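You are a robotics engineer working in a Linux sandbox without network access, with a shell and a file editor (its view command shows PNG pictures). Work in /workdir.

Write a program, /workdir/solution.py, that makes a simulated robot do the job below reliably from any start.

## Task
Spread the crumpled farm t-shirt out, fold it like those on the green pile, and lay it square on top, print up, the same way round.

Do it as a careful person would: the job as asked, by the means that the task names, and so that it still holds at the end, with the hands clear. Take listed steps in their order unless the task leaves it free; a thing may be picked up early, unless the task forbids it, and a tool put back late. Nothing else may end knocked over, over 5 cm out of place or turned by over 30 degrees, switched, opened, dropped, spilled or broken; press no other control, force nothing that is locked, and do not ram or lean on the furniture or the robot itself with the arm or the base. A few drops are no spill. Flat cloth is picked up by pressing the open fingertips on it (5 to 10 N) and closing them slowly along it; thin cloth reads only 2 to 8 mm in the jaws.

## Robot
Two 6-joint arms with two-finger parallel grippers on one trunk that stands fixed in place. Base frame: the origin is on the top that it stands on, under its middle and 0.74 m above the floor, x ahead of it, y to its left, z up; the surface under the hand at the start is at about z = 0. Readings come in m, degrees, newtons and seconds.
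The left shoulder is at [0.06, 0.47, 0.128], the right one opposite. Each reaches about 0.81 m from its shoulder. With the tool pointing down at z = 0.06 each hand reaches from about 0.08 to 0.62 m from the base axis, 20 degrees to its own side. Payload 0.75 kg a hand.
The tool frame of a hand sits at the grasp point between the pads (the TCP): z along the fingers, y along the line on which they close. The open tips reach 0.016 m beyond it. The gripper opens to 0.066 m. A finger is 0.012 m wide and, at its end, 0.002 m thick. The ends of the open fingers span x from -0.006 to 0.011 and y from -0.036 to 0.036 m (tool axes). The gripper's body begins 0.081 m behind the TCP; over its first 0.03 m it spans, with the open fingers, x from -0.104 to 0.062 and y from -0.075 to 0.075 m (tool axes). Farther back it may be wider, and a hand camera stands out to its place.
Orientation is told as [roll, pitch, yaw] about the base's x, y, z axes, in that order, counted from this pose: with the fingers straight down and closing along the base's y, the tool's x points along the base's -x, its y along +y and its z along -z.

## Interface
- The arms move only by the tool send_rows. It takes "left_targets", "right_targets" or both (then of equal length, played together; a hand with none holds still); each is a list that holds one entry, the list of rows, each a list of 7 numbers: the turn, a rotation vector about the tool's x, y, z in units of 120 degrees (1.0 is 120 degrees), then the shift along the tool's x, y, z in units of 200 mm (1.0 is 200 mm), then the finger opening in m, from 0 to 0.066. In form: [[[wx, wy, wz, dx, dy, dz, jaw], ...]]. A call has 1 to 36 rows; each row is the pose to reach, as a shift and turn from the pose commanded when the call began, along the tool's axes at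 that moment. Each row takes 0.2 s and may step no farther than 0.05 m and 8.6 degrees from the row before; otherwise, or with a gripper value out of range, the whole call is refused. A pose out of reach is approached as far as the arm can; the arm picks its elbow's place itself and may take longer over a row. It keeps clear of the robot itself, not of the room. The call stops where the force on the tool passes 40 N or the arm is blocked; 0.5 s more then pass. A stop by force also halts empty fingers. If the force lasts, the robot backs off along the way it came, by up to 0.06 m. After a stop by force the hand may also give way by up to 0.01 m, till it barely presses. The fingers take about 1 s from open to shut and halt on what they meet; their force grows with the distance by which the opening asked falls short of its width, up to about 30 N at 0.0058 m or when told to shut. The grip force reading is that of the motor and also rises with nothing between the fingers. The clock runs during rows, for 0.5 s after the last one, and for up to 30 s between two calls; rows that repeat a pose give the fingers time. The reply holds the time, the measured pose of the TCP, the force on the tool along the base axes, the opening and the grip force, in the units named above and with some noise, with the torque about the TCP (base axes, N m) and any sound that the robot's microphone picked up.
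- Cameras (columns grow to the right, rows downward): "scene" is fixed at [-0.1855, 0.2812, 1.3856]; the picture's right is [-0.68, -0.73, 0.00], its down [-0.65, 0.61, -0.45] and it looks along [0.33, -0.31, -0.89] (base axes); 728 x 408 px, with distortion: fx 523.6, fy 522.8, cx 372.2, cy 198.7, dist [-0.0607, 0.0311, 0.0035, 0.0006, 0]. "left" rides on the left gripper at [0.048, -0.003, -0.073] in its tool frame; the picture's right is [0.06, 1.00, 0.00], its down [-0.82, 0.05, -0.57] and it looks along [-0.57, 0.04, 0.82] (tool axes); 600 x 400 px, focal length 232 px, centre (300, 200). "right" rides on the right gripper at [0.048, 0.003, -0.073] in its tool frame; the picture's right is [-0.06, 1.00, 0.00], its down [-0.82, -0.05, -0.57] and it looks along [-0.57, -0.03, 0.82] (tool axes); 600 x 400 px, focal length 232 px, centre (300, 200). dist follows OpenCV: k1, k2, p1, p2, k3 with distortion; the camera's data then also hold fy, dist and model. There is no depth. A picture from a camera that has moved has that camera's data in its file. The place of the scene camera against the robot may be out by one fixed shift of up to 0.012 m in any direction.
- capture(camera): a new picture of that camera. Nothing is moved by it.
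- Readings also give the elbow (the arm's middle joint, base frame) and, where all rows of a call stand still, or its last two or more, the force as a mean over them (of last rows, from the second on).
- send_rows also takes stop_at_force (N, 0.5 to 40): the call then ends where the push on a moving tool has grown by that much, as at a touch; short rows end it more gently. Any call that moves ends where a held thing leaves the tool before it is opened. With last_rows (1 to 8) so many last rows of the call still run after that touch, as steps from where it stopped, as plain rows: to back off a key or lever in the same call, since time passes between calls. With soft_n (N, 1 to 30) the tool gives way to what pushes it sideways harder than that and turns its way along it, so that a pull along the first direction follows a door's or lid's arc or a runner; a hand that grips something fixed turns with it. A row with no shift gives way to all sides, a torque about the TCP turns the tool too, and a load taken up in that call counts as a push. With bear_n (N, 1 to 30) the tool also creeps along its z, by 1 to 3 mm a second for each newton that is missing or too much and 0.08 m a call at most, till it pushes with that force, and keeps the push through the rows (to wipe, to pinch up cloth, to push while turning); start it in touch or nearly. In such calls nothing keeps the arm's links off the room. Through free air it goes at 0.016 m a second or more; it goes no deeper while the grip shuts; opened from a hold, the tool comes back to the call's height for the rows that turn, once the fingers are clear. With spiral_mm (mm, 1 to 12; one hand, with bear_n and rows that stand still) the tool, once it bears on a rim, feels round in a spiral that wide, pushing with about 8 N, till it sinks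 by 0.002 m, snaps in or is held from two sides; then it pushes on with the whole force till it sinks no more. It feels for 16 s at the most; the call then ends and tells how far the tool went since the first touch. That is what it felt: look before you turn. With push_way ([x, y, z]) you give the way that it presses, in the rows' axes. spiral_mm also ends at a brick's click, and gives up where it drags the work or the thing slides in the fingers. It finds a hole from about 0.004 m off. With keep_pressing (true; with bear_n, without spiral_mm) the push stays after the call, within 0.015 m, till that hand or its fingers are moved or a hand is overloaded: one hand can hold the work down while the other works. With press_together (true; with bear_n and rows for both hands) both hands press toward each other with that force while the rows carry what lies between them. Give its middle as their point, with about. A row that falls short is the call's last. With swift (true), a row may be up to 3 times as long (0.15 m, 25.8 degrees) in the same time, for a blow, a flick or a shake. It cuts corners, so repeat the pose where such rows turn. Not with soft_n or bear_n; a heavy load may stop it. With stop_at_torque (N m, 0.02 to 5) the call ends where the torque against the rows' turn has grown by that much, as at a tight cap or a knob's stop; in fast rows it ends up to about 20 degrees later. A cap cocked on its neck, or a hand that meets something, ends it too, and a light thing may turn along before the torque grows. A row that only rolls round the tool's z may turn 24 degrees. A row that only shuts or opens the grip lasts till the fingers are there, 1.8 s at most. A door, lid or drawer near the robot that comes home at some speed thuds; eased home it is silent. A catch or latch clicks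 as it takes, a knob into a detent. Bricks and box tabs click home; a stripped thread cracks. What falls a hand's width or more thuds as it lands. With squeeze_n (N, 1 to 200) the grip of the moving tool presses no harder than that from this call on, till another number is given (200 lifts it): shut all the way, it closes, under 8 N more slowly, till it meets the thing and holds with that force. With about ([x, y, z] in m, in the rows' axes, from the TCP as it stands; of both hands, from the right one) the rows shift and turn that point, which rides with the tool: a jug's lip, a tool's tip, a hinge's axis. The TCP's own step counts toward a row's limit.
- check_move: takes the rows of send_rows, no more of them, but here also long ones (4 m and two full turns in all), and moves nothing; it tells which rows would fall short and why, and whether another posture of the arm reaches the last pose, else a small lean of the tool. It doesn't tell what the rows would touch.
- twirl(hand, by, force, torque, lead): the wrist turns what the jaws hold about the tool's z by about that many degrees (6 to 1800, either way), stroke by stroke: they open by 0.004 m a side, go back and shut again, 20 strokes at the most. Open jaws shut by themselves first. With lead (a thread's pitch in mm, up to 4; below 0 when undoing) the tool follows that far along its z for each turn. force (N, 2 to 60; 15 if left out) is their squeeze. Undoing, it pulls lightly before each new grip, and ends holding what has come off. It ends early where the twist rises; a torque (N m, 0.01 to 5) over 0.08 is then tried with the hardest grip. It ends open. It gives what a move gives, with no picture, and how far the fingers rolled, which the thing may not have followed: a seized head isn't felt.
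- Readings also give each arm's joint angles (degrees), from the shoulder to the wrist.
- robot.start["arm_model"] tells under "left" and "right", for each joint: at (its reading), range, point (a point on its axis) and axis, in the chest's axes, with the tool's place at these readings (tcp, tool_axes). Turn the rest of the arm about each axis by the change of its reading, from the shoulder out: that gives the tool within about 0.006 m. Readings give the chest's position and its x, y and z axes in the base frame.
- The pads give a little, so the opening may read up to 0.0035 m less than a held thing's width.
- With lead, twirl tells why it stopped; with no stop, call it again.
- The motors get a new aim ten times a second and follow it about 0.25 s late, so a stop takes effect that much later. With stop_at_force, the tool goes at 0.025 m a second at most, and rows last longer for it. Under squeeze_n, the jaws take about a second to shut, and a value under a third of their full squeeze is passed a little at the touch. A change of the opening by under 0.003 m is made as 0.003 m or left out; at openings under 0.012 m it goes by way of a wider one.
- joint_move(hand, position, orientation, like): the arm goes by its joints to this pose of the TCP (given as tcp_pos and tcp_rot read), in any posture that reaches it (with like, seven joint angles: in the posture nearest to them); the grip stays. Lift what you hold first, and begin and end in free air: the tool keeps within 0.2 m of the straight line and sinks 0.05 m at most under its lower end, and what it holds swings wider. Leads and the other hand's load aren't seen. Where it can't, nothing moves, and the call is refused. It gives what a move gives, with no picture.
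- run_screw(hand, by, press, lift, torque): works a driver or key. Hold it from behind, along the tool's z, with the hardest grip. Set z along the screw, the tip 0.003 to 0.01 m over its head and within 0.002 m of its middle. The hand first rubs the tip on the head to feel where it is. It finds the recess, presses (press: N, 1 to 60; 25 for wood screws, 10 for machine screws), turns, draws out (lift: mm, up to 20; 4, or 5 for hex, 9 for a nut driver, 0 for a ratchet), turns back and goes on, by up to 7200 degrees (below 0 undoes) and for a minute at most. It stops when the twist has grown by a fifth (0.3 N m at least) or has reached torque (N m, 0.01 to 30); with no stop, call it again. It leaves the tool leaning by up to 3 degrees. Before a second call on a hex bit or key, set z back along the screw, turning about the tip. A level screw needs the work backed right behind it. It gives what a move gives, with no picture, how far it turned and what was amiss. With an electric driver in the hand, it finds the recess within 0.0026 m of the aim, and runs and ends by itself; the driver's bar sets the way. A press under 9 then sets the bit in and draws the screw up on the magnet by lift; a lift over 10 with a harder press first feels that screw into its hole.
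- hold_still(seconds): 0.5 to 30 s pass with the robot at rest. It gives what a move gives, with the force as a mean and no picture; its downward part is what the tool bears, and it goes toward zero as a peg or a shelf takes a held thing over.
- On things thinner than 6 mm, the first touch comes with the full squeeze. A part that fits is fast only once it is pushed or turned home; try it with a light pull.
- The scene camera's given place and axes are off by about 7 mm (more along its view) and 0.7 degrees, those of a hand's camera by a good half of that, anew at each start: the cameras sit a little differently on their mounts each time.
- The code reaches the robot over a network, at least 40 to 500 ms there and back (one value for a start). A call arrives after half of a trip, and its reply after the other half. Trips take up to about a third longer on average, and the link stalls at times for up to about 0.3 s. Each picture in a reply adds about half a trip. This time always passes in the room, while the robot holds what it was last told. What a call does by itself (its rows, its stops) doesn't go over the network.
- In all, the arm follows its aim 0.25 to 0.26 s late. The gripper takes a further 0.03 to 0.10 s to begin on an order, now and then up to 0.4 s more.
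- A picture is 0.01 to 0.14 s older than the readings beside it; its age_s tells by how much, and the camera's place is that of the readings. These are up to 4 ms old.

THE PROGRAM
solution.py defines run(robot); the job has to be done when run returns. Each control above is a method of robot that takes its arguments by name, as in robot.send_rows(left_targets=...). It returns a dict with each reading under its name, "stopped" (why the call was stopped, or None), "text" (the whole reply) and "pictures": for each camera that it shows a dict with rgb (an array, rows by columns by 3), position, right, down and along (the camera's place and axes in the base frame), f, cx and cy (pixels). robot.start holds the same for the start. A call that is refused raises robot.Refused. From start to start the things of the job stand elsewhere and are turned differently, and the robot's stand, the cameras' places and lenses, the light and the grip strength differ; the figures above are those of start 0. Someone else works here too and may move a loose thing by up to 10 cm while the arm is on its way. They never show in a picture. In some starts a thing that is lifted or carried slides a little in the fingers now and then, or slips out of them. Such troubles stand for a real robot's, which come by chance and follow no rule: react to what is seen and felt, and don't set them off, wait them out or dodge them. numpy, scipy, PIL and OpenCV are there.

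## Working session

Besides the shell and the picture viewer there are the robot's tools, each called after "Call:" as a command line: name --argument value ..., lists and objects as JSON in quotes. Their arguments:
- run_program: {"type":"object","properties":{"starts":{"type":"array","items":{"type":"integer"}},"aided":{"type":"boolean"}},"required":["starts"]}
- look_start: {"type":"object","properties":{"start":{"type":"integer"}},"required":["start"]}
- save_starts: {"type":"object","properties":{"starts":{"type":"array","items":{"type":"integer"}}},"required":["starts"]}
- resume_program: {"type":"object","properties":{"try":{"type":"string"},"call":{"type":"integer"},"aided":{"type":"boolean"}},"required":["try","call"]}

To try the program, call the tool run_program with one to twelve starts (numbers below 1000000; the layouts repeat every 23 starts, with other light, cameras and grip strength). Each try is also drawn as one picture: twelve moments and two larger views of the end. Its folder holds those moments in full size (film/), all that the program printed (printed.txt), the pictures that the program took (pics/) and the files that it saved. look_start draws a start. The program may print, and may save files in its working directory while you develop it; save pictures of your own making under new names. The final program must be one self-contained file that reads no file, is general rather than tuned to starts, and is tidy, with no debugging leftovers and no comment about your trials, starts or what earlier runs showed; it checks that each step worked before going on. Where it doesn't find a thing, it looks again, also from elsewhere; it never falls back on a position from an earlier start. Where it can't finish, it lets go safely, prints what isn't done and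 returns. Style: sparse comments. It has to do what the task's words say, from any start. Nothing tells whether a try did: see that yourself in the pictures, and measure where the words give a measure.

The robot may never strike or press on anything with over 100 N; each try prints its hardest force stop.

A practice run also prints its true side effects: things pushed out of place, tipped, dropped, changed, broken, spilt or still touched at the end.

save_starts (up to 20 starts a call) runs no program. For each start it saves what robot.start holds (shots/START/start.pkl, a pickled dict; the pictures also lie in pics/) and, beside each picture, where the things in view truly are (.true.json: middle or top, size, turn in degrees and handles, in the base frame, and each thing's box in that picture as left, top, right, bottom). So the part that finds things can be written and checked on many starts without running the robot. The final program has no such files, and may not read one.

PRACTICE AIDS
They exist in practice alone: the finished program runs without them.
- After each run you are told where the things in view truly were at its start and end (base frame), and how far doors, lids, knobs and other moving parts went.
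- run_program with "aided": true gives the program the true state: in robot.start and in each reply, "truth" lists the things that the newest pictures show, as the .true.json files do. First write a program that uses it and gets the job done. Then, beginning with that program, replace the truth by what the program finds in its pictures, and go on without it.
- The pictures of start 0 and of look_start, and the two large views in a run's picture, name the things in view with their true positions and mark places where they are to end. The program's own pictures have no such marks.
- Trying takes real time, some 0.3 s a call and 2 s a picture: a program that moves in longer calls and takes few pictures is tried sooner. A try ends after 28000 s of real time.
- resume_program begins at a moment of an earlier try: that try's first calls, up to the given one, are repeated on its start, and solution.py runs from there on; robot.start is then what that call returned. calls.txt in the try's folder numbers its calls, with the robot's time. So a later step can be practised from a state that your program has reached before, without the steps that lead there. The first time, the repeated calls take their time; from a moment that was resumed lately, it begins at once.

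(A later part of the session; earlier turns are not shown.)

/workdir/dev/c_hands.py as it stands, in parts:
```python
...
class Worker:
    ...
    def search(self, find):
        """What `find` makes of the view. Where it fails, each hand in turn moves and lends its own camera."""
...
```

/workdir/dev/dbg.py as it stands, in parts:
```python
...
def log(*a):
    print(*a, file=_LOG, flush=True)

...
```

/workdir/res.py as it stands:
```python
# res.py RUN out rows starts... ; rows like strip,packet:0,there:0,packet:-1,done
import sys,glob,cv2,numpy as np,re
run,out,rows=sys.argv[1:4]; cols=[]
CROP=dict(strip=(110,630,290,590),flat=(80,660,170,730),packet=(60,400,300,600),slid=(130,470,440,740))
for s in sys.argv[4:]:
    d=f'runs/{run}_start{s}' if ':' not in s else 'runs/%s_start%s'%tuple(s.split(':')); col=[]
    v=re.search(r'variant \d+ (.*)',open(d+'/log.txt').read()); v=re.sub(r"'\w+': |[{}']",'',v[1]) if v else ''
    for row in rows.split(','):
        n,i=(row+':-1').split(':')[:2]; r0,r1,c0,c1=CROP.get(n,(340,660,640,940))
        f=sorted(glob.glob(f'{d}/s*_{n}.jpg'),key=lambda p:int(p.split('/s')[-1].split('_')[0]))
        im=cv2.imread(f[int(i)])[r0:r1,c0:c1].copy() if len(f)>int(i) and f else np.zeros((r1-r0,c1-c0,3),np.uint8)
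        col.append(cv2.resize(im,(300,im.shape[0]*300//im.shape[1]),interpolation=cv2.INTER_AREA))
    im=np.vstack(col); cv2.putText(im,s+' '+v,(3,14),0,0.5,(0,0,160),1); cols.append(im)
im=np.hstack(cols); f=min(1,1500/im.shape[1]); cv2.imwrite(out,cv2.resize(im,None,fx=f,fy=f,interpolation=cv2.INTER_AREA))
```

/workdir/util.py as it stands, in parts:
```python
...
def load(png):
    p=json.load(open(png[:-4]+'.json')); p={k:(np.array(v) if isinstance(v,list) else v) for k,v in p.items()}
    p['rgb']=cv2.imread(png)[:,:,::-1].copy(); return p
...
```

```bash
cd /workdir; for s in 0 2 3 4 5 6 9 10 13 15 17 23; do echo "== $s"; grep -E 'variant|STRIP|PACKET|FAULTS|   HELD|   SEEN|DONE|trouble|TROUBLE|Trouble|   MISSED|   PINCHSTOP|ATTEMPT' runs/021_start$s/log.txt | cut -c1-170; done
```

```text
== 0
variant 0 {'swift': True, 'aside': 0.035}
   MISSED 0.0003
   MISSED 0.0004
trouble the fingers did not catch the cloth
   MISSED 0.0003
   MISSED 0.0
STRIP [0.308 0.137] -0.3 [0.41  0.156]
   MISSED 0.0
PACKET [0.439 0.14 ] 5.2 [0.23  0.168] beyond [0.008 0.005 0.004] print [  0.007  -0.008 -12.   ] 0.93 fill 0.98
FAULTS []
   HELD 0.12 {'left': -2, 'right': -1} [0.0063, 0.0066]
   SEEN [0.002 0.    7.   ] 0.67 corr [0.    0.005 0.   ]
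   SEEN [0.002 0.    6.   ] 0.64 corr [-0.002  0.005 -2.8  ]
   SEEN [ 0.    -0.004  6.   ] 0.59 corr [-0.004  0.005 -2.8  ]
DONE [-0.004 -0.003  5.   ] 0.92 far near left right [0.015 0.008 0.012 0.023]
ATTEMPT 1 615.0 ['it sticks out over the pile']
variant 0 {'swift': False, 'aside': 0.035}
== 2
variant 1 {'swift': False, 'aside': 0.035}
STRIP [0.31  0.121] -0.8 [0.421 0.16 ]
PACKET [0.485 0.111] 7.5 [0.221 0.173] beyond [0.005 0.002 0.002] print [ 0.004 -0.004 -3.   ] 0.92 fill 1.0
FAULTS []
   HELD 0.121 {'left': -1, 'right': 14} [0.0085, 0.0077]
   SEEN [-0.005  0.014 -4.   ] 0.65 corr [0.    0.005 0.   ]
   SEEN [-0.002  0.002 -4.   ] 0.62 corr [ 0.005 -0.009  0.   ]
   SEEN [ 0.002  0.002 -4.   ] 0.62 corr [ 0.007 -0.012  0.   ]
DONE [ 0.004 -0.004  0.   ] 0.9 far near left right [0.021 0.006 0.008 0.013]
ATTEMPT 1 278.3 []
variant 1 {'swift': True, 'aside': 0.035}
STRIP [0.311 0.12 ] 0.1 [0.419 0.16 ]
PACKET [0.485 0.122] 5.4 [0.225 0.182] beyond [0.006 0.003 0.002] print [ 0.007 -0.008 -5.   ] 0.88 fill 1.0
FAULTS []
   HELD 0.124 {'left': -1, 'right': 14} [0.007, 0.0072]
   SEEN [-0.002  0.01   0.   ] 0.77 corr [0.    0.005 0.   ]
   SEEN [ 0.002 -0.004 -1.   ] 0.77 corr [ 0.002 -0.005  0.   ]
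   SEEN [ 0.     0.004 -1.   ] 0.75 corr [ 0.    -0.001  0.4  ]
DONE [-0.001  0.01   4.   ] 0.86 far near left right [0.016 0.016 0.02  0.005]
ATTEMPT 2 700.2 ['it sticks out over the pile', 'it is not smooth on the pile']
variant 1 {'swift': True, 'aside': 0.035}
== 3
variant 2 {'swift': True, 'aside': 0.035}
STRIP [0.278 0.144] 5.4 [0.407 0.156]
PACKET [0.388 0.15 ] 5.7 [0.207 0.175] beyond [0.016 0.004 0.002] print [ 0.     0.009 -1.   ] 0.93 fill 0.99
FAULTS ['something sticks out of it']
   HELD 0.124 {'left': -1, 'right': 3} [0.0063, 0.0066]
   SEEN [ 0.001 -0.008  6.   ] 0.81 corr [0.    0.005 0.   ]
   SEEN [0.002 0.008 2.   ] 0.8 corr [-0.001  0.013 -2.4  ]
   SEEN [-0.     0.004  2.   ] 0.79 corr [-0.003  0.005 -3.2  ]
DONE [-0.004  0.006  3.   ] 0.91 far near left right [0.008 0.007 0.008 0.014]
ATTEMPT 1 381.5 ['something sticks out of it']
variant 2 {'swift': False, 'aside': 0.035}
== 4
variant 3 {'swift': False, 'aside': 0.035}
STRIP [0.302 0.142] -0.7 [0.427 0.164]
PACKET [0.46  0.149] 3.0 [0.225 0.181] beyond [0.003 0.004 0.002] print [ 0.001 -0.014 -5.   ] 0.84 fill 0.98
FAULTS ['it is not smooth']
   HELD 0.134 {'left': -2, 'right': 3} [0.0081, 0.0072]
   SEEN [ 0.     0.008 -2.   ] 0.77 corr [0.    0.005 0.   ]
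   SEEN [0. 0. 0.] 0.76 corr [-0.    -0.003  0.8  ]
   SEEN [0.002 0.    0.   ] 0.78 corr [-0.    -0.003  0.8  ]
DONE [-0.    -0.001  2.   ] 0.85 far near left right [0.011 0.011 0.014 0.019]
ATTEMPT 1 273.2 ['it is not smooth', 'it sticks out over the pile', 'it is not smooth on the pile']
variant 3 {'swift': True, 'aside': 0.035}
STRIP [0.304 0.138] 1.6 [0.41  0.171]
PACKET [0.469 0.137] 7.4 [0.218 0.186] beyond [0.006 0.005 0.   ] print [-0.002 -0.011  1.   ] 0.88 fill 1.0
FAULTS []
   HELD 0.14 {'left': -1, 'right': 3} [0.0063, 0.0078]
   SEEN [0.008 0.008 2.   ] 0.69 corr [0.    0.005 0.   ]
   SEEN [0. 0. 4.] 0.71 corr [-0.008 -0.003 -0.8  ]
   SEEN [0.004 0.    4.   ] 0.73 corr [-0.008 -0.003 -2.4  ]
DONE [-0.004 -0.001  1.   ] 0.87 far near left right [0.007 0.016 0.008 0.028]
ATTEMPT 2 585.3 ['it sticks out over the pile', 'it is not smooth on the pile']
variant 3 {'swift': True, 'aside': 0.035}
== 5
variant 4 {'swift': True, 'aside': 0.09}
STRIP [0.312 0.125] 1.8 [0.417 0.164]
PACKET [0.444 0.12 ] 6.4 [0.221 0.176] beyond [0.004 0.002 0.003] print [ 0.011  0.005 -5.   ] 0.95 fill 1.01
FAULTS []
   MISSED 0.0036
   MISSED 0.0036
   PINCHSTOP 0.0117
   HELD 0.117 {'left': 0, 'right': -1} [0.0047, 0.006]
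   SEEN [-0.004 -0.002 -1.   ] 0.8 corr [0.    0.005 0.   ]
   SEEN [-0.002  0.    -1.   ] 0.84 corr [0.004 0.007 0.4  ]
   SEEN [ 0.     0.002 -1.   ] 0.87 corr [0.006 0.007 0.8  ]
DONE [-0.    -0.001 -1.   ] 0.96 far near left right [0.017 0.007 0.007 0.016]
ATTEMPT 1 388.5 []
variant 4 {'swift': False, 'aside': 0.09}
== 6
variant 5 {'swift': False, 'aside': 0.09}
   MISSED 0.0352
STRIP [0.29  0.128] -1.9 [0.411 0.162]
PACKET [0.43  0.133] -5.7 [0.214 0.188] beyond [0.008 0.003 0.008] print [  0.002   0.006 -11.   ] 0.93 fill 1.0
FAULTS []
   HELD 0.146 {'left': -2, 'right': -1} [0.0067, 0.0059]
   SEEN [-0.005 -0.01   5.   ] 0.77 corr [0.    0.005 0.   ]
   SEEN [0.002 0.    3.   ] 0.74 corr [ 0.005  0.015 -2.   ]
   SEEN [0.002 0.    3.   ] 0.77 corr [ 0.003  0.015 -3.2  ]
DONE [0.002 0.004 3.   ] 0.88 far near left right [0.012 0.006 0.007 0.02 ]
ATTEMPT 1 291.1 ['it sticks out over the pile']
variant 5 {'swift': True, 'aside': 0.09}
   MISSED 0.0
== 9
variant 6 {'swift': True, 'aside': 0.035}
STRIP [0.275 0.131] -2.8 [0.409 0.164]
PACKET [0.41  0.123] -6.2 [0.22  0.182] beyond [0.006 0.003 0.003] print [-0.    -0.003 -7.   ] 0.92 fill 0.99
FAULTS []
   HELD 0.135 {'left': -2, 'right': -1} [0.0081, 0.0065]
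   SEEN [ 0.006 -0.002  1.   ] 0.75 corr [0.    0.005 0.   ]
   SEEN [-0.    -0.002 -1.   ] 0.76 corr [-0.006  0.007 -0.4  ]
   SEEN [ 0.004 -0.002 -4.   ] 0.62 corr [-0.006  0.009  0.   ]
DONE [-0.002 -0.005 -1.   ] 0.91 far near left right [0.01  0.007 0.01  0.018]
ATTEMPT 1 320.1 []
variant 6 {'swift': False, 'aside': 0.035}
STRIP [0.283 0.146] -2.0 [0.413 0.161]
PACKET [0.418 0.138] -0.7 [0.208 0.182] beyond [0.013 0.002 0.003] print [-0.002  0.003 -4.   ] 0.96 fill 0.99
FAULTS []
   HELD 0.133 {'left': -1, 'right': -1} [0.006, 0.0047]
   SEEN [-0.002 -0.004 -3.   ] 0.85 corr [0.    0.005 0.   ]
   SEEN [ 0.002 -0.    -4.   ] 0.81 corr [0.002 0.009 1.2  ]
   SEEN [ 0.004  0.002 -4.   ] 0.76 corr [0.    0.009 2.8  ]
DONE [-0.002 -0.001 -1.   ] 0.92 far near left right [0.006 0.008 0.014 0.01 ]
ATTEMPT 2 717.1 []
variant 6 {'swift': False, 'aside': 0.035}
== 10
variant 7 {'swift': False, 'aside': 0.035}
STRIP [0.292 0.153] -2.6 [0.405 0.172]
PACKET [0.421 0.168] -11.6 [0.209 0.215] beyond [0.013 0.003 0.001] print [-0.006  0.001 -1.   ] 0.95 fill 0.98
FAULTS ["it is not of the pile's size"]
   MISSED 0.0035
   HELD 0.152 {'left': -3, 'right': 3} [0.0053, 0.0066]
   SEEN [ 0.006  0.004 -2.   ] 0.7 corr [0.    0.005 0.   ]
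   SEEN [ 0.002 -0.002 -5.   ] 0.67 corr [-0.006  0.001  0.8  ]
   SEEN [ 0.002  0.002 -5.   ] 0.69 corr [-0.008  0.003  2.8  ]
DONE [ 0.    -0.003  1.   ] 0.9 far near left right [0.004 0.005 0.025 0.036]
ATTEMPT 1 449.2 ["it is not of the pile's size", 'it sticks out over the pile']
variant 7 {'swift': True, 'aside': 0.035}
== 13
variant 8 {'swift': True, 'aside': 0.035}
   MISSED 0.0
STRIP [0.296 0.134] -8.8 [0.411 0.16 ]
PACKET [0.448 0.112] -13.4 [0.213 0.174] beyond [0.005 0.002 0.006] print [ 0.006 -0.002 -5.   ] 0.94 fill 1.0
FAULTS []
   HELD 0.132 {'left': -2, 'right': -1} [0.0074, 0.0067]
   SEEN [-0.021 -0.01   6.   ] 0.69 corr [0.    0.005 0.   ]
   SEEN [ 0.002 -0.002  3.   ] 0.71 corr [ 0.021  0.015 -2.4  ]
   SEEN [0.004 0.    3.   ] 0.63 corr [ 0.019  0.017 -3.6  ]
DONE [0.    0.001 2.   ] 0.86 far near left right [ 0.011  0.005 -0.     0.001]
ATTEMPT 1 462.4 ['it is not smooth on the pile']
variant 8 {'swift': False, 'aside': 0.035}
== 15
variant 9 {'swift': False, 'aside': 0.035}
STRIP [0.325 0.146] -1.2 [0.413 0.172]
PACKET [0.45  0.134] 12.5 [0.224 0.189] beyond [0.011 0.003 0.007] print [0.012 0.001 3.   ] 0.74 fill 0.99
FAULTS ['it is not smooth']
   HELD 0.138 {'left': -1, 'right': 7} [0.008, 0.0045]
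   SEEN [-0.003  0.01  -6.   ] 0.86 corr [0.    0.005 0.   ]
   SEEN [-0.002  0.002 -7.   ] 0.84 corr [ 0.003 -0.005  2.4  ]
   SEEN [ 0.003  0.004 -9.   ] 0.87 corr [ 0.005 -0.008  5.2  ]
DONE [ 0.003 -0.002 -4.   ] 0.87 far near left right [0.023 0.01  0.009 0.013]
ATTEMPT 1 299.0 ['it is not smooth']
variant 9 {'swift': True, 'aside': 0.035}
STRIP [0.313 0.133] 0.3 [0.417 0.17 ]
PACKET [0.45  0.128] 0.6 [0.227 0.201] beyond [0.005 0.005 0.002] print [ 0.002 -0.003 -9.   ] 0.94 fill 0.97
FAULTS []
   HELD 0.151 {'left': -1, 'right': -1} [0.0067, 0.0048]
   SEEN [-0.004  0.01  -1.   ] 0.83 corr [0.    0.005 0.   ]
   SEEN [ 0.     0.002 -4.   ] 0.82 corr [ 0.004 -0.005  0.4  ]
   SEEN [ 0.  0. -2.] 0.82 corr [ 0.004 -0.007  2.   ]
DONE [-0.002 -0.003 -1.   ] 0.91 far near left right [0.015 0.014 0.015 0.023]
ATTEMPT 2 621.3 ['it sticks out over the pile']
variant 9 {'swift': True, 'aside': 0.035}
== 17
variant 10 {'swift': True, 'aside': 0.09}
STRIP [0.292 0.14 ] 2.4 [0.414 0.176]
PACKET [0.402 0.137] 3.8 [0.226 0.221] beyond [0.006 0.004 0.002] print [ -0.002   0.006 -11.   ] 0.88 fill 0.92
FAULTS ["it is not of the pile's size", 'it is not square']
   MISSED 0.0036
   HELD 0.167 {'left': -1, 'right': -1} [0.0062, 0.0043]
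   SEEN [0.009 0.023 8.   ] 0.83 corr [0.    0.005 0.   ]
   SEEN [ 0.002 -0.002  5.   ] 0.81 corr [-0.009 -0.018 -3.2  ]
   SEEN [ 0.006 -0.001  7.   ] 0.77 corr [-0.011 -0.017 -5.2  ]
TROUBLE l.along, "right": -0.02 * goal.across},
    raise Trouble(str(trouble))
<run_path>.Trouble: stopped in row 6 (right hand): the arm was blocked (arm near the robot's body); the commanded pose is now the measured one
ATTEMPT 1 434.0 ["stopped in row 6 (right hand): the arm was blocked (arm near the robot's body); the commanded pose is now the measured one"]
variant 10 {'swift': False, 'aside': 0.09}
trouble stopped in row 2 (left hand): the force on the tool passed its limit at 47 N (the readings are from after the stop); the commanded pose is now the measured one
   MISSED 0.0
== 23
variant 11 {'swift': False, 'aside': 0.09}
STRIP [0.305 0.133] -5.8 [0.409 0.168]
PACKET [0.432 0.124] -13.8 [0.226 0.202] beyond [0.005 0.003 0.001] print [ 0.006  0.    -2.   ] 0.96 fill 0.96
FAULTS ["it is not of the pile's size"]
   MISSED 0.0034
   HELD 0.139 {'left': -2, 'right': -1} [0.0035, 0.0067]
   SEEN [ 0.   -0.02 12.  ] 0.63 corr [0.    0.005 0.   ]
   SEEN [ 0.002 -0.008 12.   ] 0.63 corr [-0.    0.02  0.  ]
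   SEEN [ 0.002 -0.008 12.   ] 0.64 corr [-0.002  0.02   0.   ]
DONE [-0.003 -0.005  9.   ] 0.83 far near left right [0.019 0.002 0.006 0.039]
ATTEMPT 1 437.6 ["it is not of the pile's size", 'it sticks out over the pile', 'it is not smooth on the pile']
variant 11 {'swift': True, 'aside': 0.09}
   MISSED 0.0
```

```bash
cd /workdir; python res.py 021 v/a.jpg strip:0,packet:0,slid:0,there:0,done:0 0 2 3 4 5 6;  python res.py 021 v/b.jpg strip:0,packet:0,slid:0,there:0,done:0 9 10 13 15 17 23; python res.py 021 v/c.jpg strip:1,packet:1,slid:1,there:1,done:1 2 4 9 15
```

```text
(no output)
```

View /workdir/v/a.jpg

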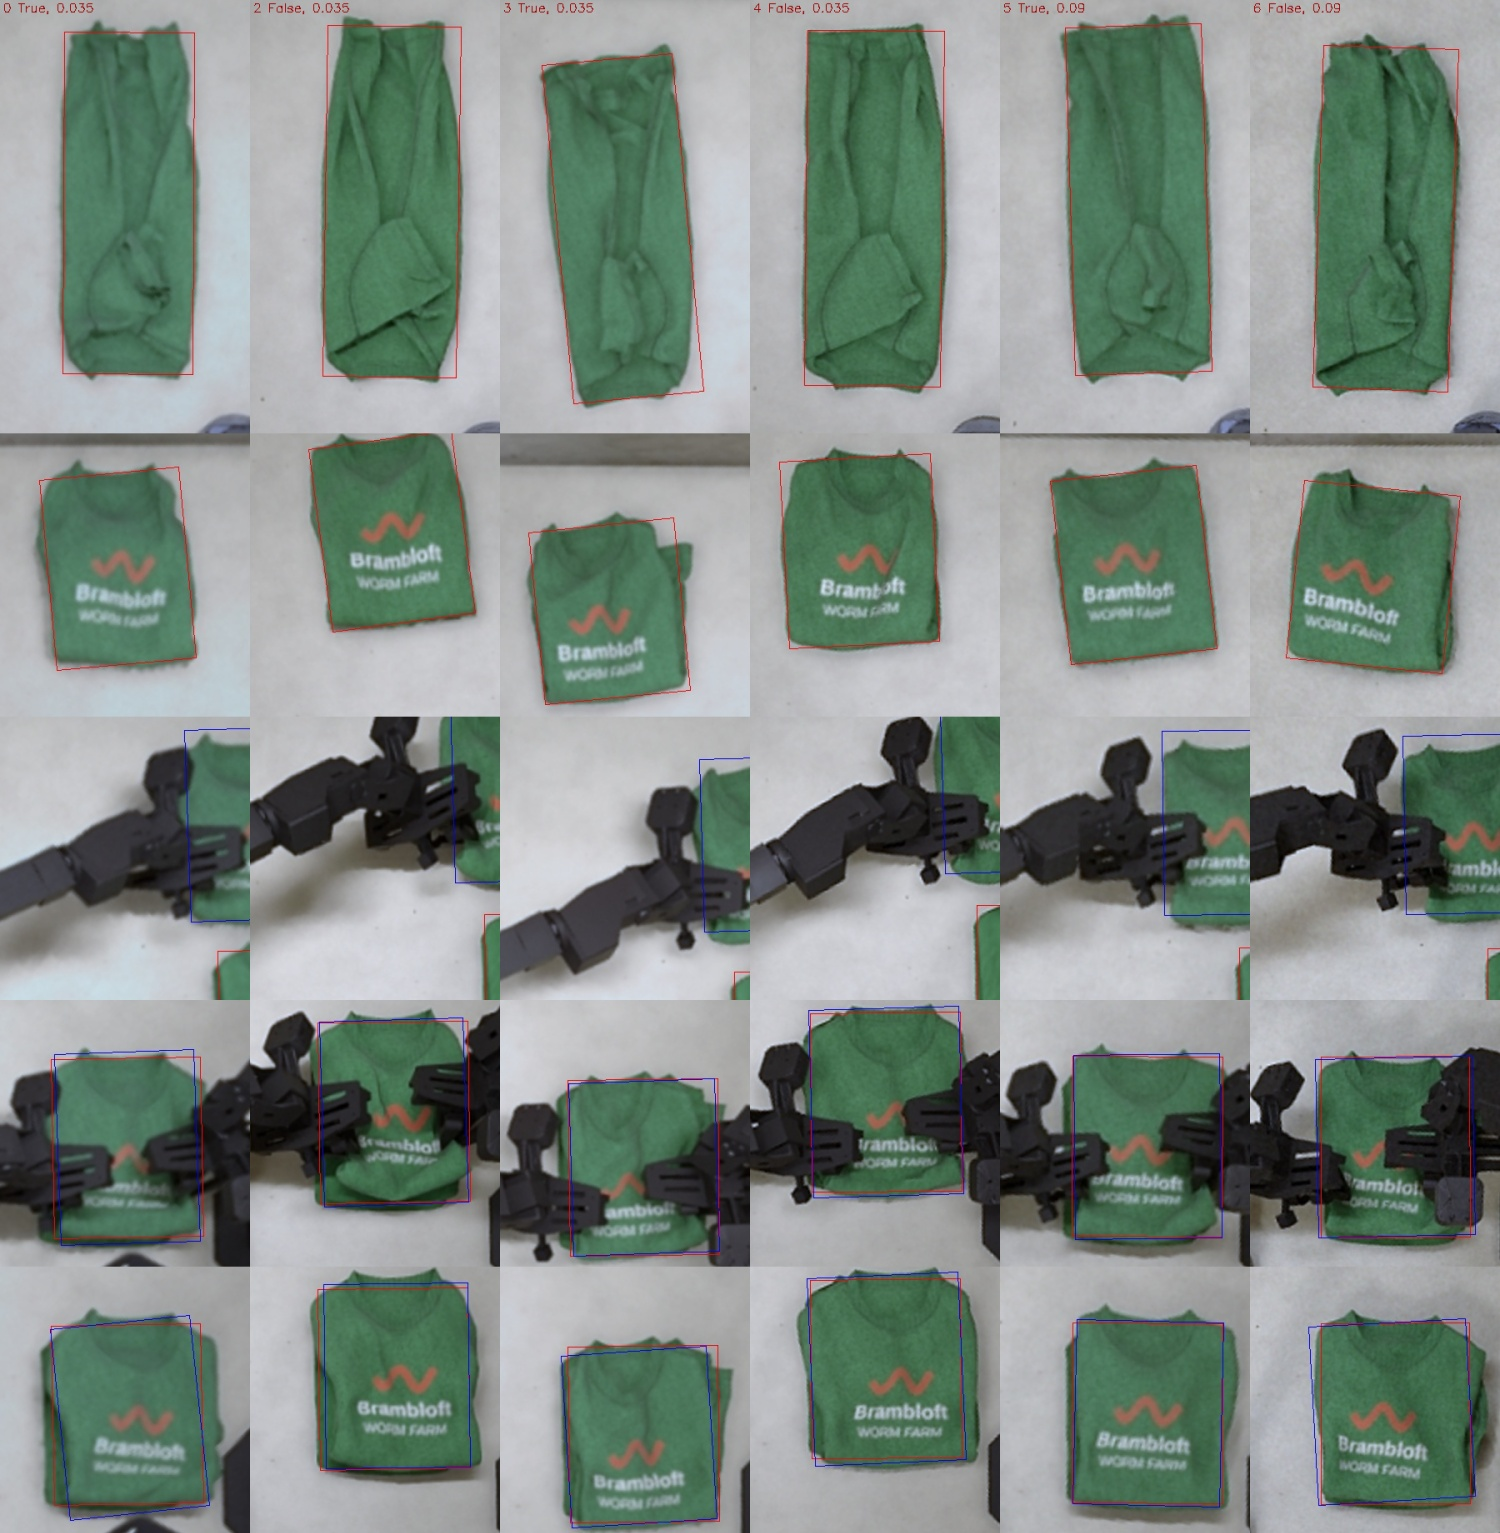

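View /workdir/v/b.jpg

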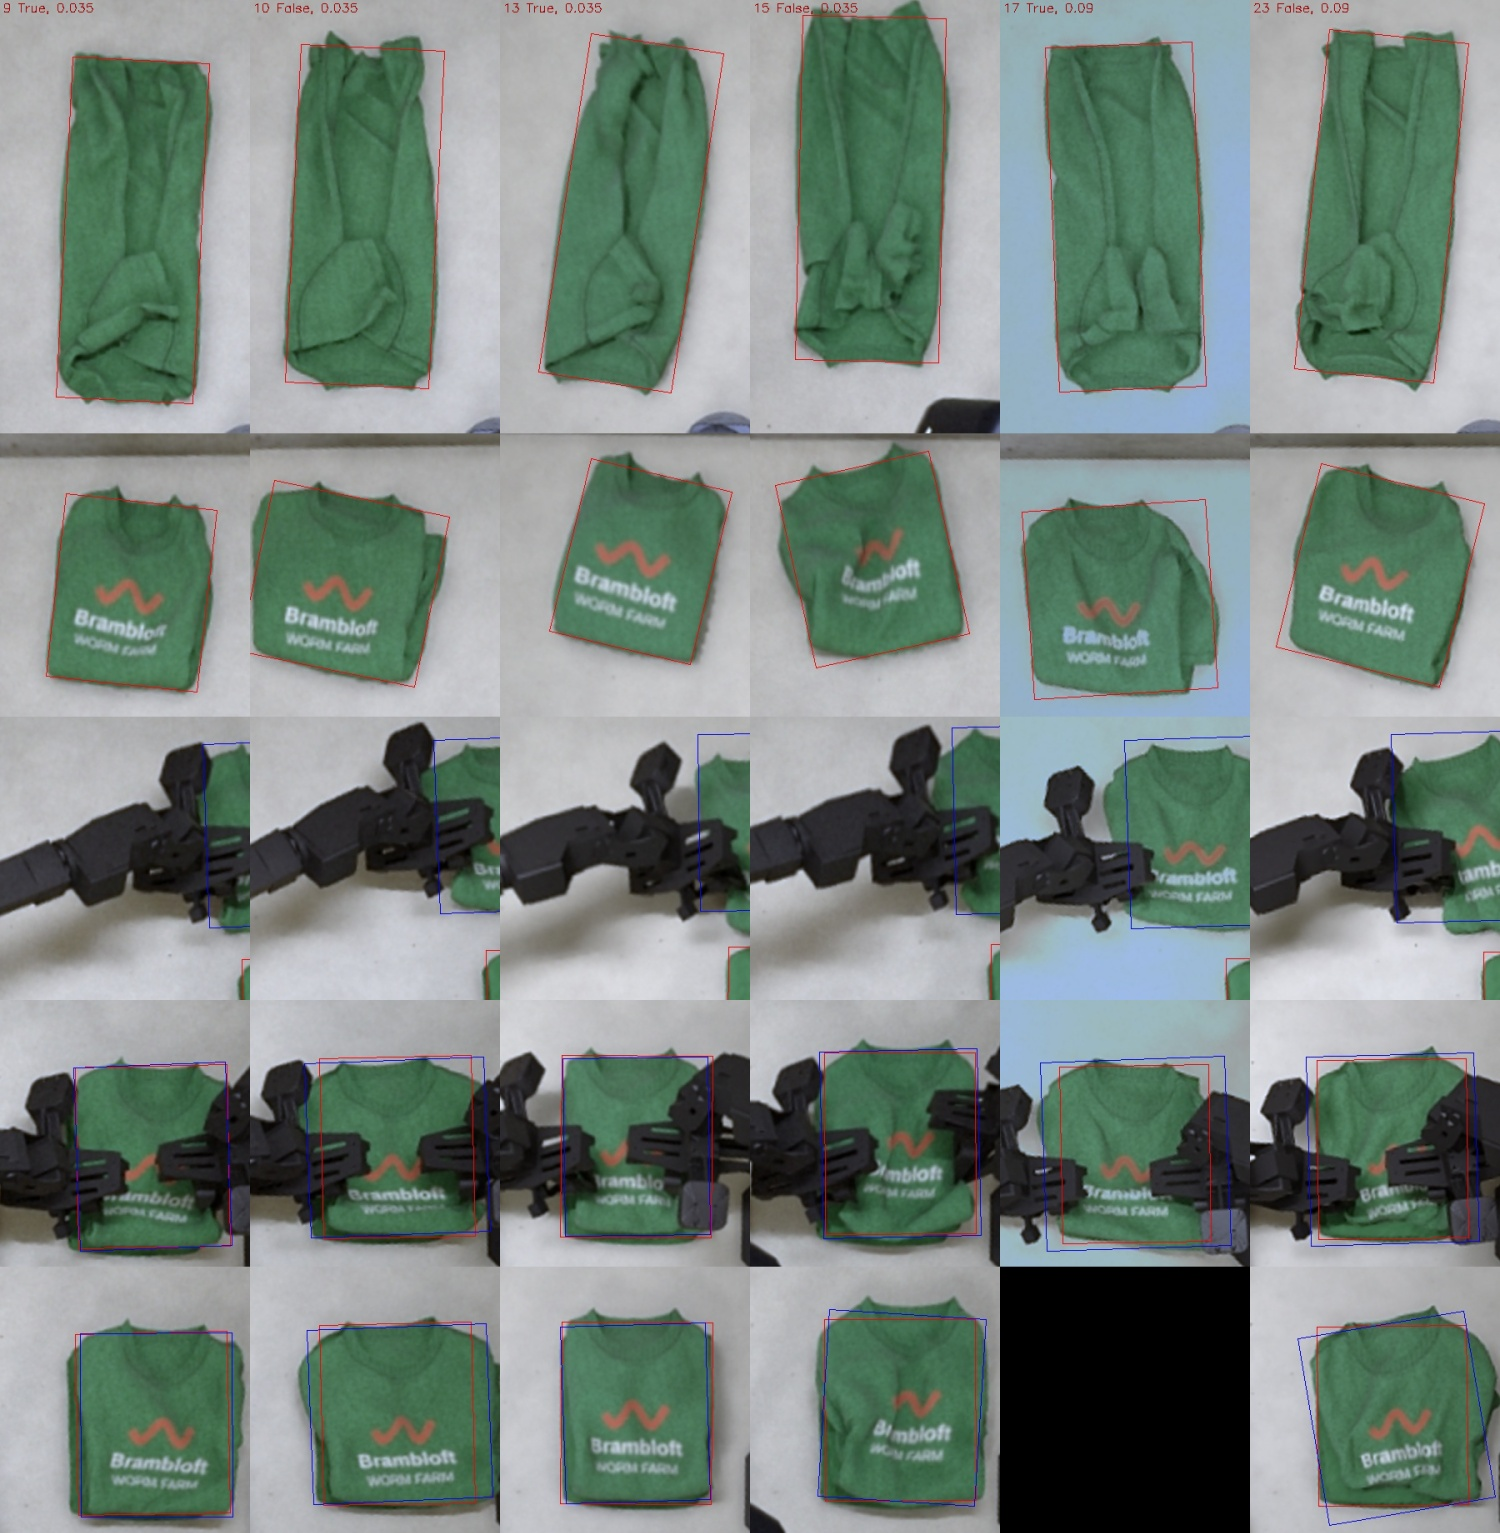

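View /workdir/v/c.jpg

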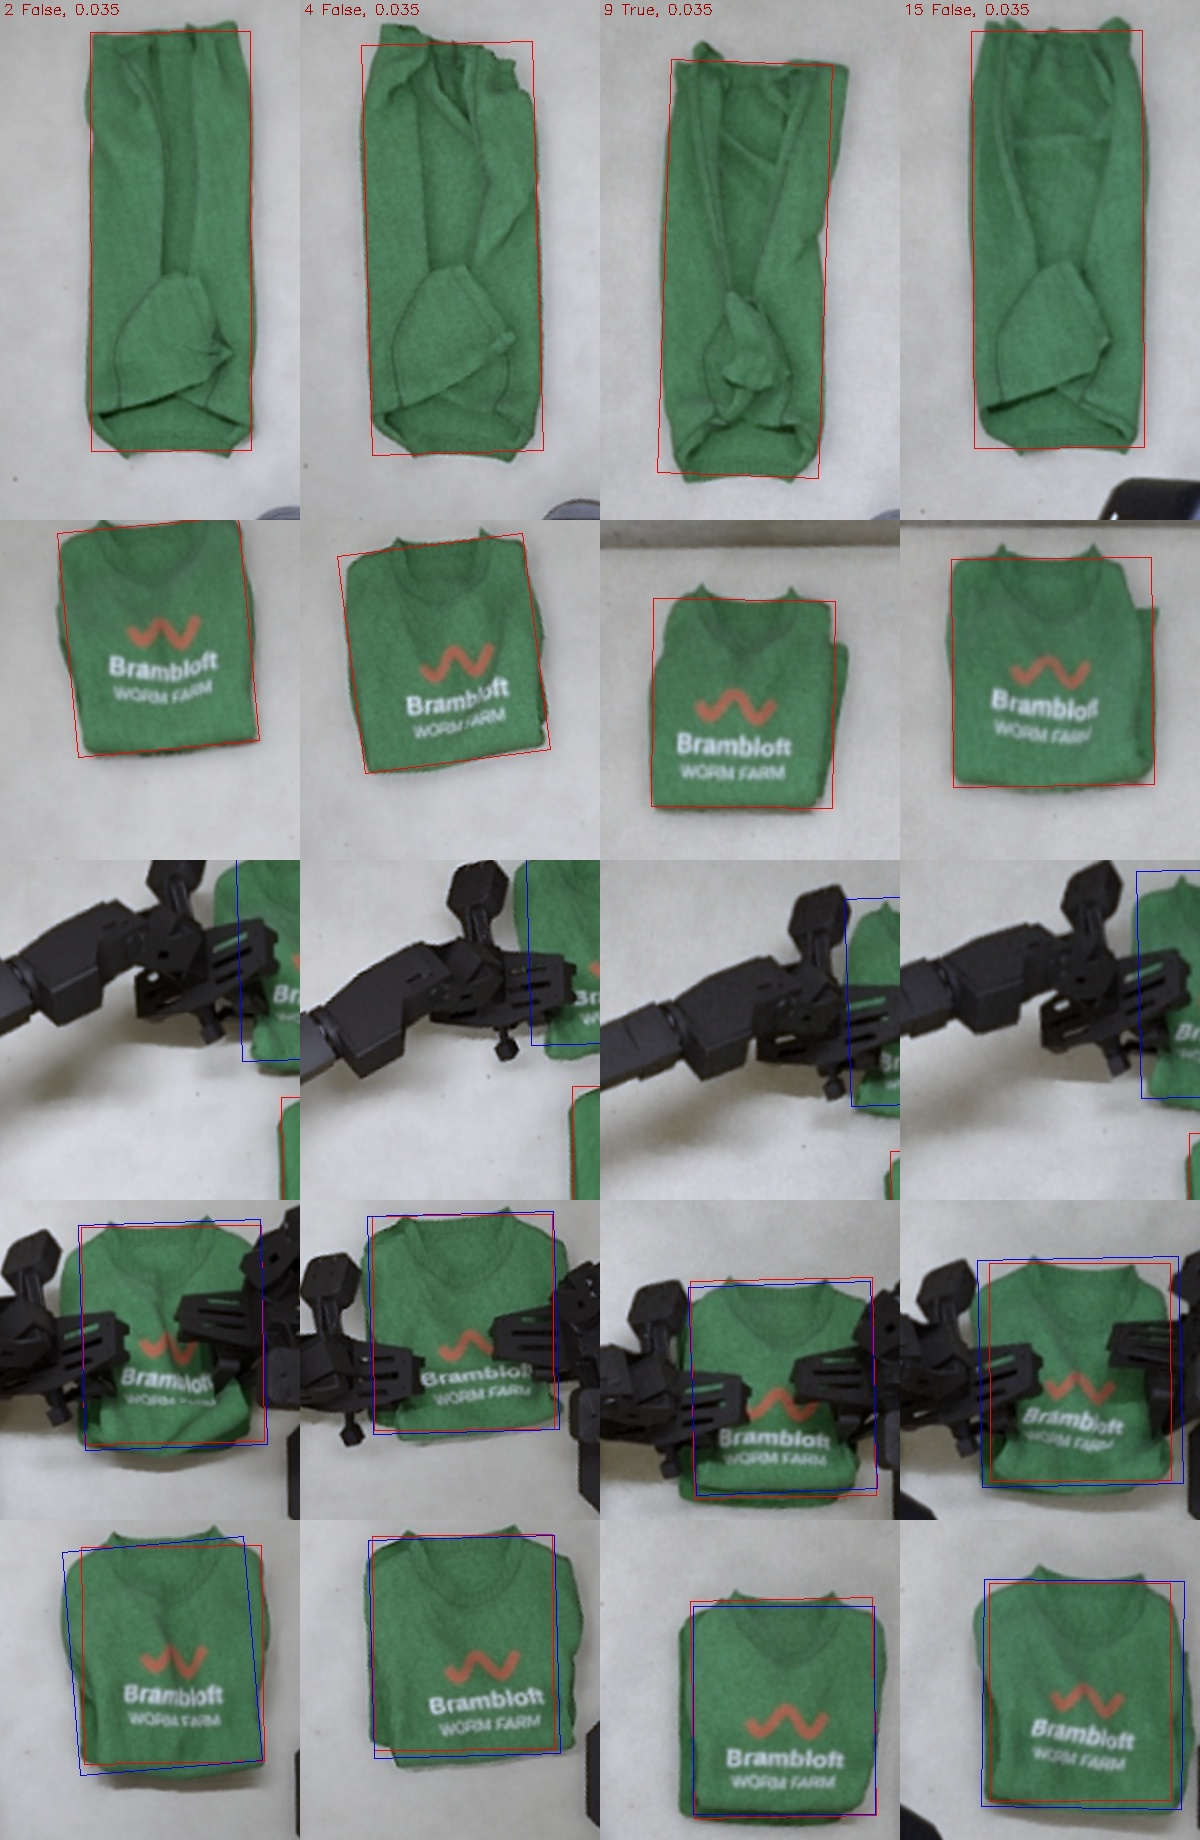

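```bash
cd /workdir; cat > truth.py <<'E'
import sys,json,re,numpy as np
np.set_printoptions(suppress=True,linewidth=200)
run=sys.argv[1]
for s in sys.argv[2:]:
    d=f'runs/{run}_start{s}'; recs={r['n']:r for r in json.load(open(d+'/recs.json'))}
    last=None
    for l in open(d+'/log.txt'):
        m=re.match(r'#(\d+) pic',l)
        if m: last=int(m[1])
        if l.startswith('DONE'):
            T=recs[last]['truth']
            if s==sys.argv[2] and '-v' in sys.argv[0:1]: print(T)
            sh=[t for t in T if t['name']=='green farm t-shirt'][0]
            print(s,l.strip()); print('    ',{k:v for k,v in sh.items() if k not in('name','box')})
E
python truth.py 021 0 2 | cut -c1-900; python - <<'E'
import json
r=json.load(open('/workdir/runs/021_start0/recs.json'))
for t in r[0]['truth']: print(t)
E
```

```text
0 DONE [-0.004 -0.003  5.   ] 0.92 far near left right [0.015 0.008 0.012 0.023]
     {'centre': [0.133, -0.236, 0.056], 'corners': [[0.041, -0.329, 0.06], [0.234, -0.338, 0.039], [0.237, -0.144, 0.055], [0.039, -0.158, 0.061]], 'top_z': 0.089, 'own_corners': [[0.205, -0.223, 0.053], [0.18, -0.33, 0.02], [0.178, -0.211, 0.063], [0.13, -0.215, 0.05]], 'lies_open': 0.3, 'neck': [0.261, -0.234, 0.044]}
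2 DONE [ 0.004 -0.004  0.   ] 0.9 far near left right [0.021 0.006 0.008 0.013]
     {'centre': [0.187, -0.236, 0.057], 'corners': [[0.09, -0.33, 0.059], [0.31, -0.301, 0.044], [0.285, -0.133, 0.048], [0.095, -0.158, 0.065]], 'top_z': 0.09, 'own_corners': [[0.263, -0.189, 0.058], [0.256, -0.296, 0.052], [0.23, -0.211, 0.061], [0.216, -0.233, 0.046]], 'lies_open': 0.28, 'neck': [0.318, -0.234, 0.043]}
2 DONE [-0.001  0.01   4.   ] 0.86 far near left right [0.016 0.016 0.02  0.005]
     {'centre': [0.173, -0.228, 0.055], 'corners': [[0.082, -0.316, 0.065], [0.291, -0.319, 0.05], [0.282, -0.129, 0.046], [0.081, -0.154, 0.069]], 'top_z': 0.086, 'own_corners': [[0.245, -0.198, 0.053], [0.23, -0.267, 0.056], [0.194, -0.216, 0.058], [0.172, -0.211, 0.056]], 'lies_open': 0.29, 'neck': [0.313, -0.222, 0.043]}
{'name': 'green farm t-shirt', 'centre': [0.224, 0.186, 0.036], 'corners': [[0.264, 0.098, 0.006], [0.312, 0.197, 0.023], [0.211, 0.292, 0.009], [0.117, 0.211, 0.008]], 'top_z': 0.117, 'own_corners': [[0.203, 0.164, 0.002], [0.225, 0.214, 0.002], [0.215, 0.273, 0.001], [0.266, 0.142, 0.001]], 'lies_open': 0.17, 'neck': [0.216, 0.228, 0.056]}
{'name': 'castings tin', 'centre': [0.552, -0.46, 0.37], 'size': [0.058, 0.058, 0.06], 'yaw': -82.0, 'tilt': 0, 'foot_top_z': [0.34, 0.4]}
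{'name': 'castings tin', 'centre': [0.544, -0.388, 0.37], 'size': [0.058, 0.058, 0.06], 'yaw': -83.0, 'tilt': 0, 'foot_top_z': [0.34, 0.4]}
{'name': 'folded green t-shirt', 'centre': [0.153, -0.233, 0.031], 'size': [0.189, 0.229, 0.021], 'yaw': -89.0, 'tilt': 0, 'foot_top_z': [0.021, 0.042]}
{'name': 'castings tin', 'centre': [0.551, -0.316, 0.37], 'size': [0.058, 0.058, 0.06], 'yaw': -94.0, 'tilt': 0, 'foot_top_z': [0.34, 0.4]}
{'name': 'folded green t-shirt', 'centre': [0.151, -0.23, 0.01], 'size': [0.189, 0.229, 0.021], 'yaw': -91.0, 'tilt': 0, 'foot_top_z': [-0.002, 0.022]}
{'name': 'castings tin', 'centre': [0.545, -0.244, 0.37], 'size': [0.058, 0.058, 0.06], 'yaw': -99.0, 'tilt': 0, 'foot_top_z': [0.34, 0.4]}
{'name': 'castings tin', 'centre': [0.551, -0.172, 0.37], 'size': [0.058, 0.058, 0.06], 'yaw': -91.0, 'tilt': 0, 'foot_top_z': [0.34, 0.4]}
```

```bash
cd /workdir; cat > truth.py <<'E'
import sys,json,re,numpy as np
np.set_printoptions(suppress=True,linewidth=200)
run=sys.argv[1]
for s in sys.argv[2:]:
    d=f'runs/{run}_start{s}'; recs={r['n']:r for r in json.load(open(d+'/recs.json'))}
    last=None; pile=None
    for r in recs.values():
        for t in r['truth'] or []:
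            if t['name']=='folded green t-shirt' and t['centre'][2]>0.02 and pile is None: pile=t
    for l in open(d+'/log.txt'):
        m=re.match(r'#(\d+) pic',l)
        if m:
            last=int(m[1])
            for t in recs[last]['truth'] or []:
                if t['name']=='folded green t-shirt' and t['centre'][2]>0.02: pile=t
        sh=last and [t for t in recs[last]['truth'] or [] if t['name']=='green farm t-shirt']
        if l.startswith('PACKET') and sh: top=sh[0]['top_z']; open_=sh[0]['lies_open']; pk=re.search(r'\] \S+ (\[.*?\])',l)[1]
        if l.startswith('DONE') and sh:
            sh=sh[0]; c=np.array(sh['corners'])[:,:2]-pile['centre'][:2]
            c=c[np.lexsort((-c[:,1],c[:,0]>0))] if 0 else np.array([c[np.argmax(c@w)] for w in ([1,1],[1,-1],[-1,-1],[-1,1])])
            e=(abs(c)-[0.1145,0.0945])*1000
            print(s,pk,'top',top,round(sh['top_z']-0.042,3),'open',open_,sh['lies_open'],'corners FL FR NR NL',e.round().astype(int).tolist(),'neck',(1000*(np.array(sh['neck'][:2])-pile['centre'][:2])).round(),l.strip()[5:].replace('far near left right',''))
E
python truth.py 021 0 2 3 4 5 6 9 10 13 15 17 23
```

```text
0 [0.23  0.168] top 0.044 0.047 open 0.27 0.3 corners FL FR NR NL [[-30, -5], [-32, 11], [-4, 2], [-2, -19]] neck [109.  -1.] [-0.004 -0.003  5.   ] 0.92  [0.015 0.008 0.012 0.023]
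2 [0.221 0.173] top 0.051 0.048 open 0.28 0.28 corners FL FR NR NL [[-33, 6], [-8, -27], [-1, 3], [-6, -19]] neck [115.  -1.] [ 0.004 -0.004  0.   ] 0.9  [0.021 0.006 0.008 0.013]
2 [0.225 0.182] top 0.051 0.044 open 0.3 0.29 corners FL FR NR NL [[-36, 10], [-27, -9], [7, -12], [8, -15]] neck [110.  11.] [-0.001  0.01   4.   ] 0.86  [0.016 0.016 0.02  0.005]
3 [0.207 0.175] top 0.056 0.049 open 0.26 0.28 corners FL FR NR NL [[-31, -10], [-44, 13], [-4, -14], [7, -14]] neck [98. 32.] [-0.004  0.006  3.   ] 0.91  [0.008 0.007 0.008 0.014]
4 [0.225 0.181] top 0.05 0.043 open 0.27 0.3 corners FL FR NR NL [[-33, -7], [-29, -6], [4, 7], [-2, -13]] neck [109.  -7.] [-0.    -0.001  2.   ] 0.85  [0.011 0.011 0.014 0.019]
4 [0.218 0.186] top 0.048 0.041 open 0.28 0.3 corners FL FR NR NL [[-52, 4], [-36, 13], [-4, 11], [16, -27]] neck [101.  -1.] [-0.004 -0.001  1.   ] 0.87  [0.007 0.016 0.008 0.028]
5 [0.221 0.176] top 0.043 0.036 open 0.28 0.29 corners FL FR NR NL [[-11, -7], [-31, 4], [7, -4], [3, -8]] neck [106.   4.] [-0.    -0.001 -1.   ] 0.96  [0.017 0.007 0.007 0.016]
6 [0.214 0.188] top 0.046 0.042 open 0.27 0.29 corners FL FR NR NL [[-20, -3], [-50, 13], [2, -9], [-9, -5]] neck [103.   4.] [0.002 0.004 3.   ] 0.88  [0.012 0.006 0.007 0.02 ]
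9 [0.22  0.182] top 0.044 0.039 open 0.27 0.28 corners FL FR NR NL [[-28, -8], [-28, 2], [-4, -6], [0, -19]] neck [105. -14.] [-0.002 -0.005 -1.   ] 0.91  [0.01  0.007 0.01  0.018]
9 [0.208 0.182] top 0.046 0.041 open 0.26 0.26 corners FL FR NR NL [[-24, -25], [-31, 1], [-9, -19], [-11, -13]] neck [101.  -8.] [-0.002 -0.001 -1.   ] 0.92  [0.006 0.008 0.014 0.01 ]
10 [0.209 0.215] top 0.043 0.037 open 0.31 0.33 corners FL FR NR NL [[-52, 16], [-56, 50], [-16, 27], [-9, -10]] neck [98.  7.] [ 0.    -0.003  1.   ] 0.9  [0.004 0.005 0.025 0.036]
13 [0.213 0.174] top 0.049 0.044 open 0.25 0.24 corners FL FR NR NL [[-16, -11], [-22, -24], [-19, -7], [-9, -23]] neck [105.   6.] [0.    0.001 2.   ] 0.86  [ 0.011  0.005 -0.     0.001]
15 [0.224 0.189] top 0.068 0.056 open 0.3 0.3 corners FL FR NR NL [[-26, -2], [11, -34], [1, -2], [-16, -11]] neck [118. -12.] [ 0.003 -0.002 -4.   ] 0.87  [0.023 0.01  0.009 0.013]
15 [0.227 0.201] top 0.045 0.045 open 0.31 0.31 corners FL FR NR NL [[-33, 6], [-34, -4], [5, 6], [-2, -4]] neck [106.  -5.] [-0.002 -0.003 -1.   ] 0.91  [0.015 0.014 0.015 0.023]
23 [0.226 0.202] top 0.039 0.041 open 0.3 0.27 corners FL FR NR NL [[-60, 6], [6, -48], [-10, 8], [-23, -35]] neck [107.   2.] [-0.003 -0.005  9.   ] 0.83  [0.019 0.002 0.006 0.039]
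```

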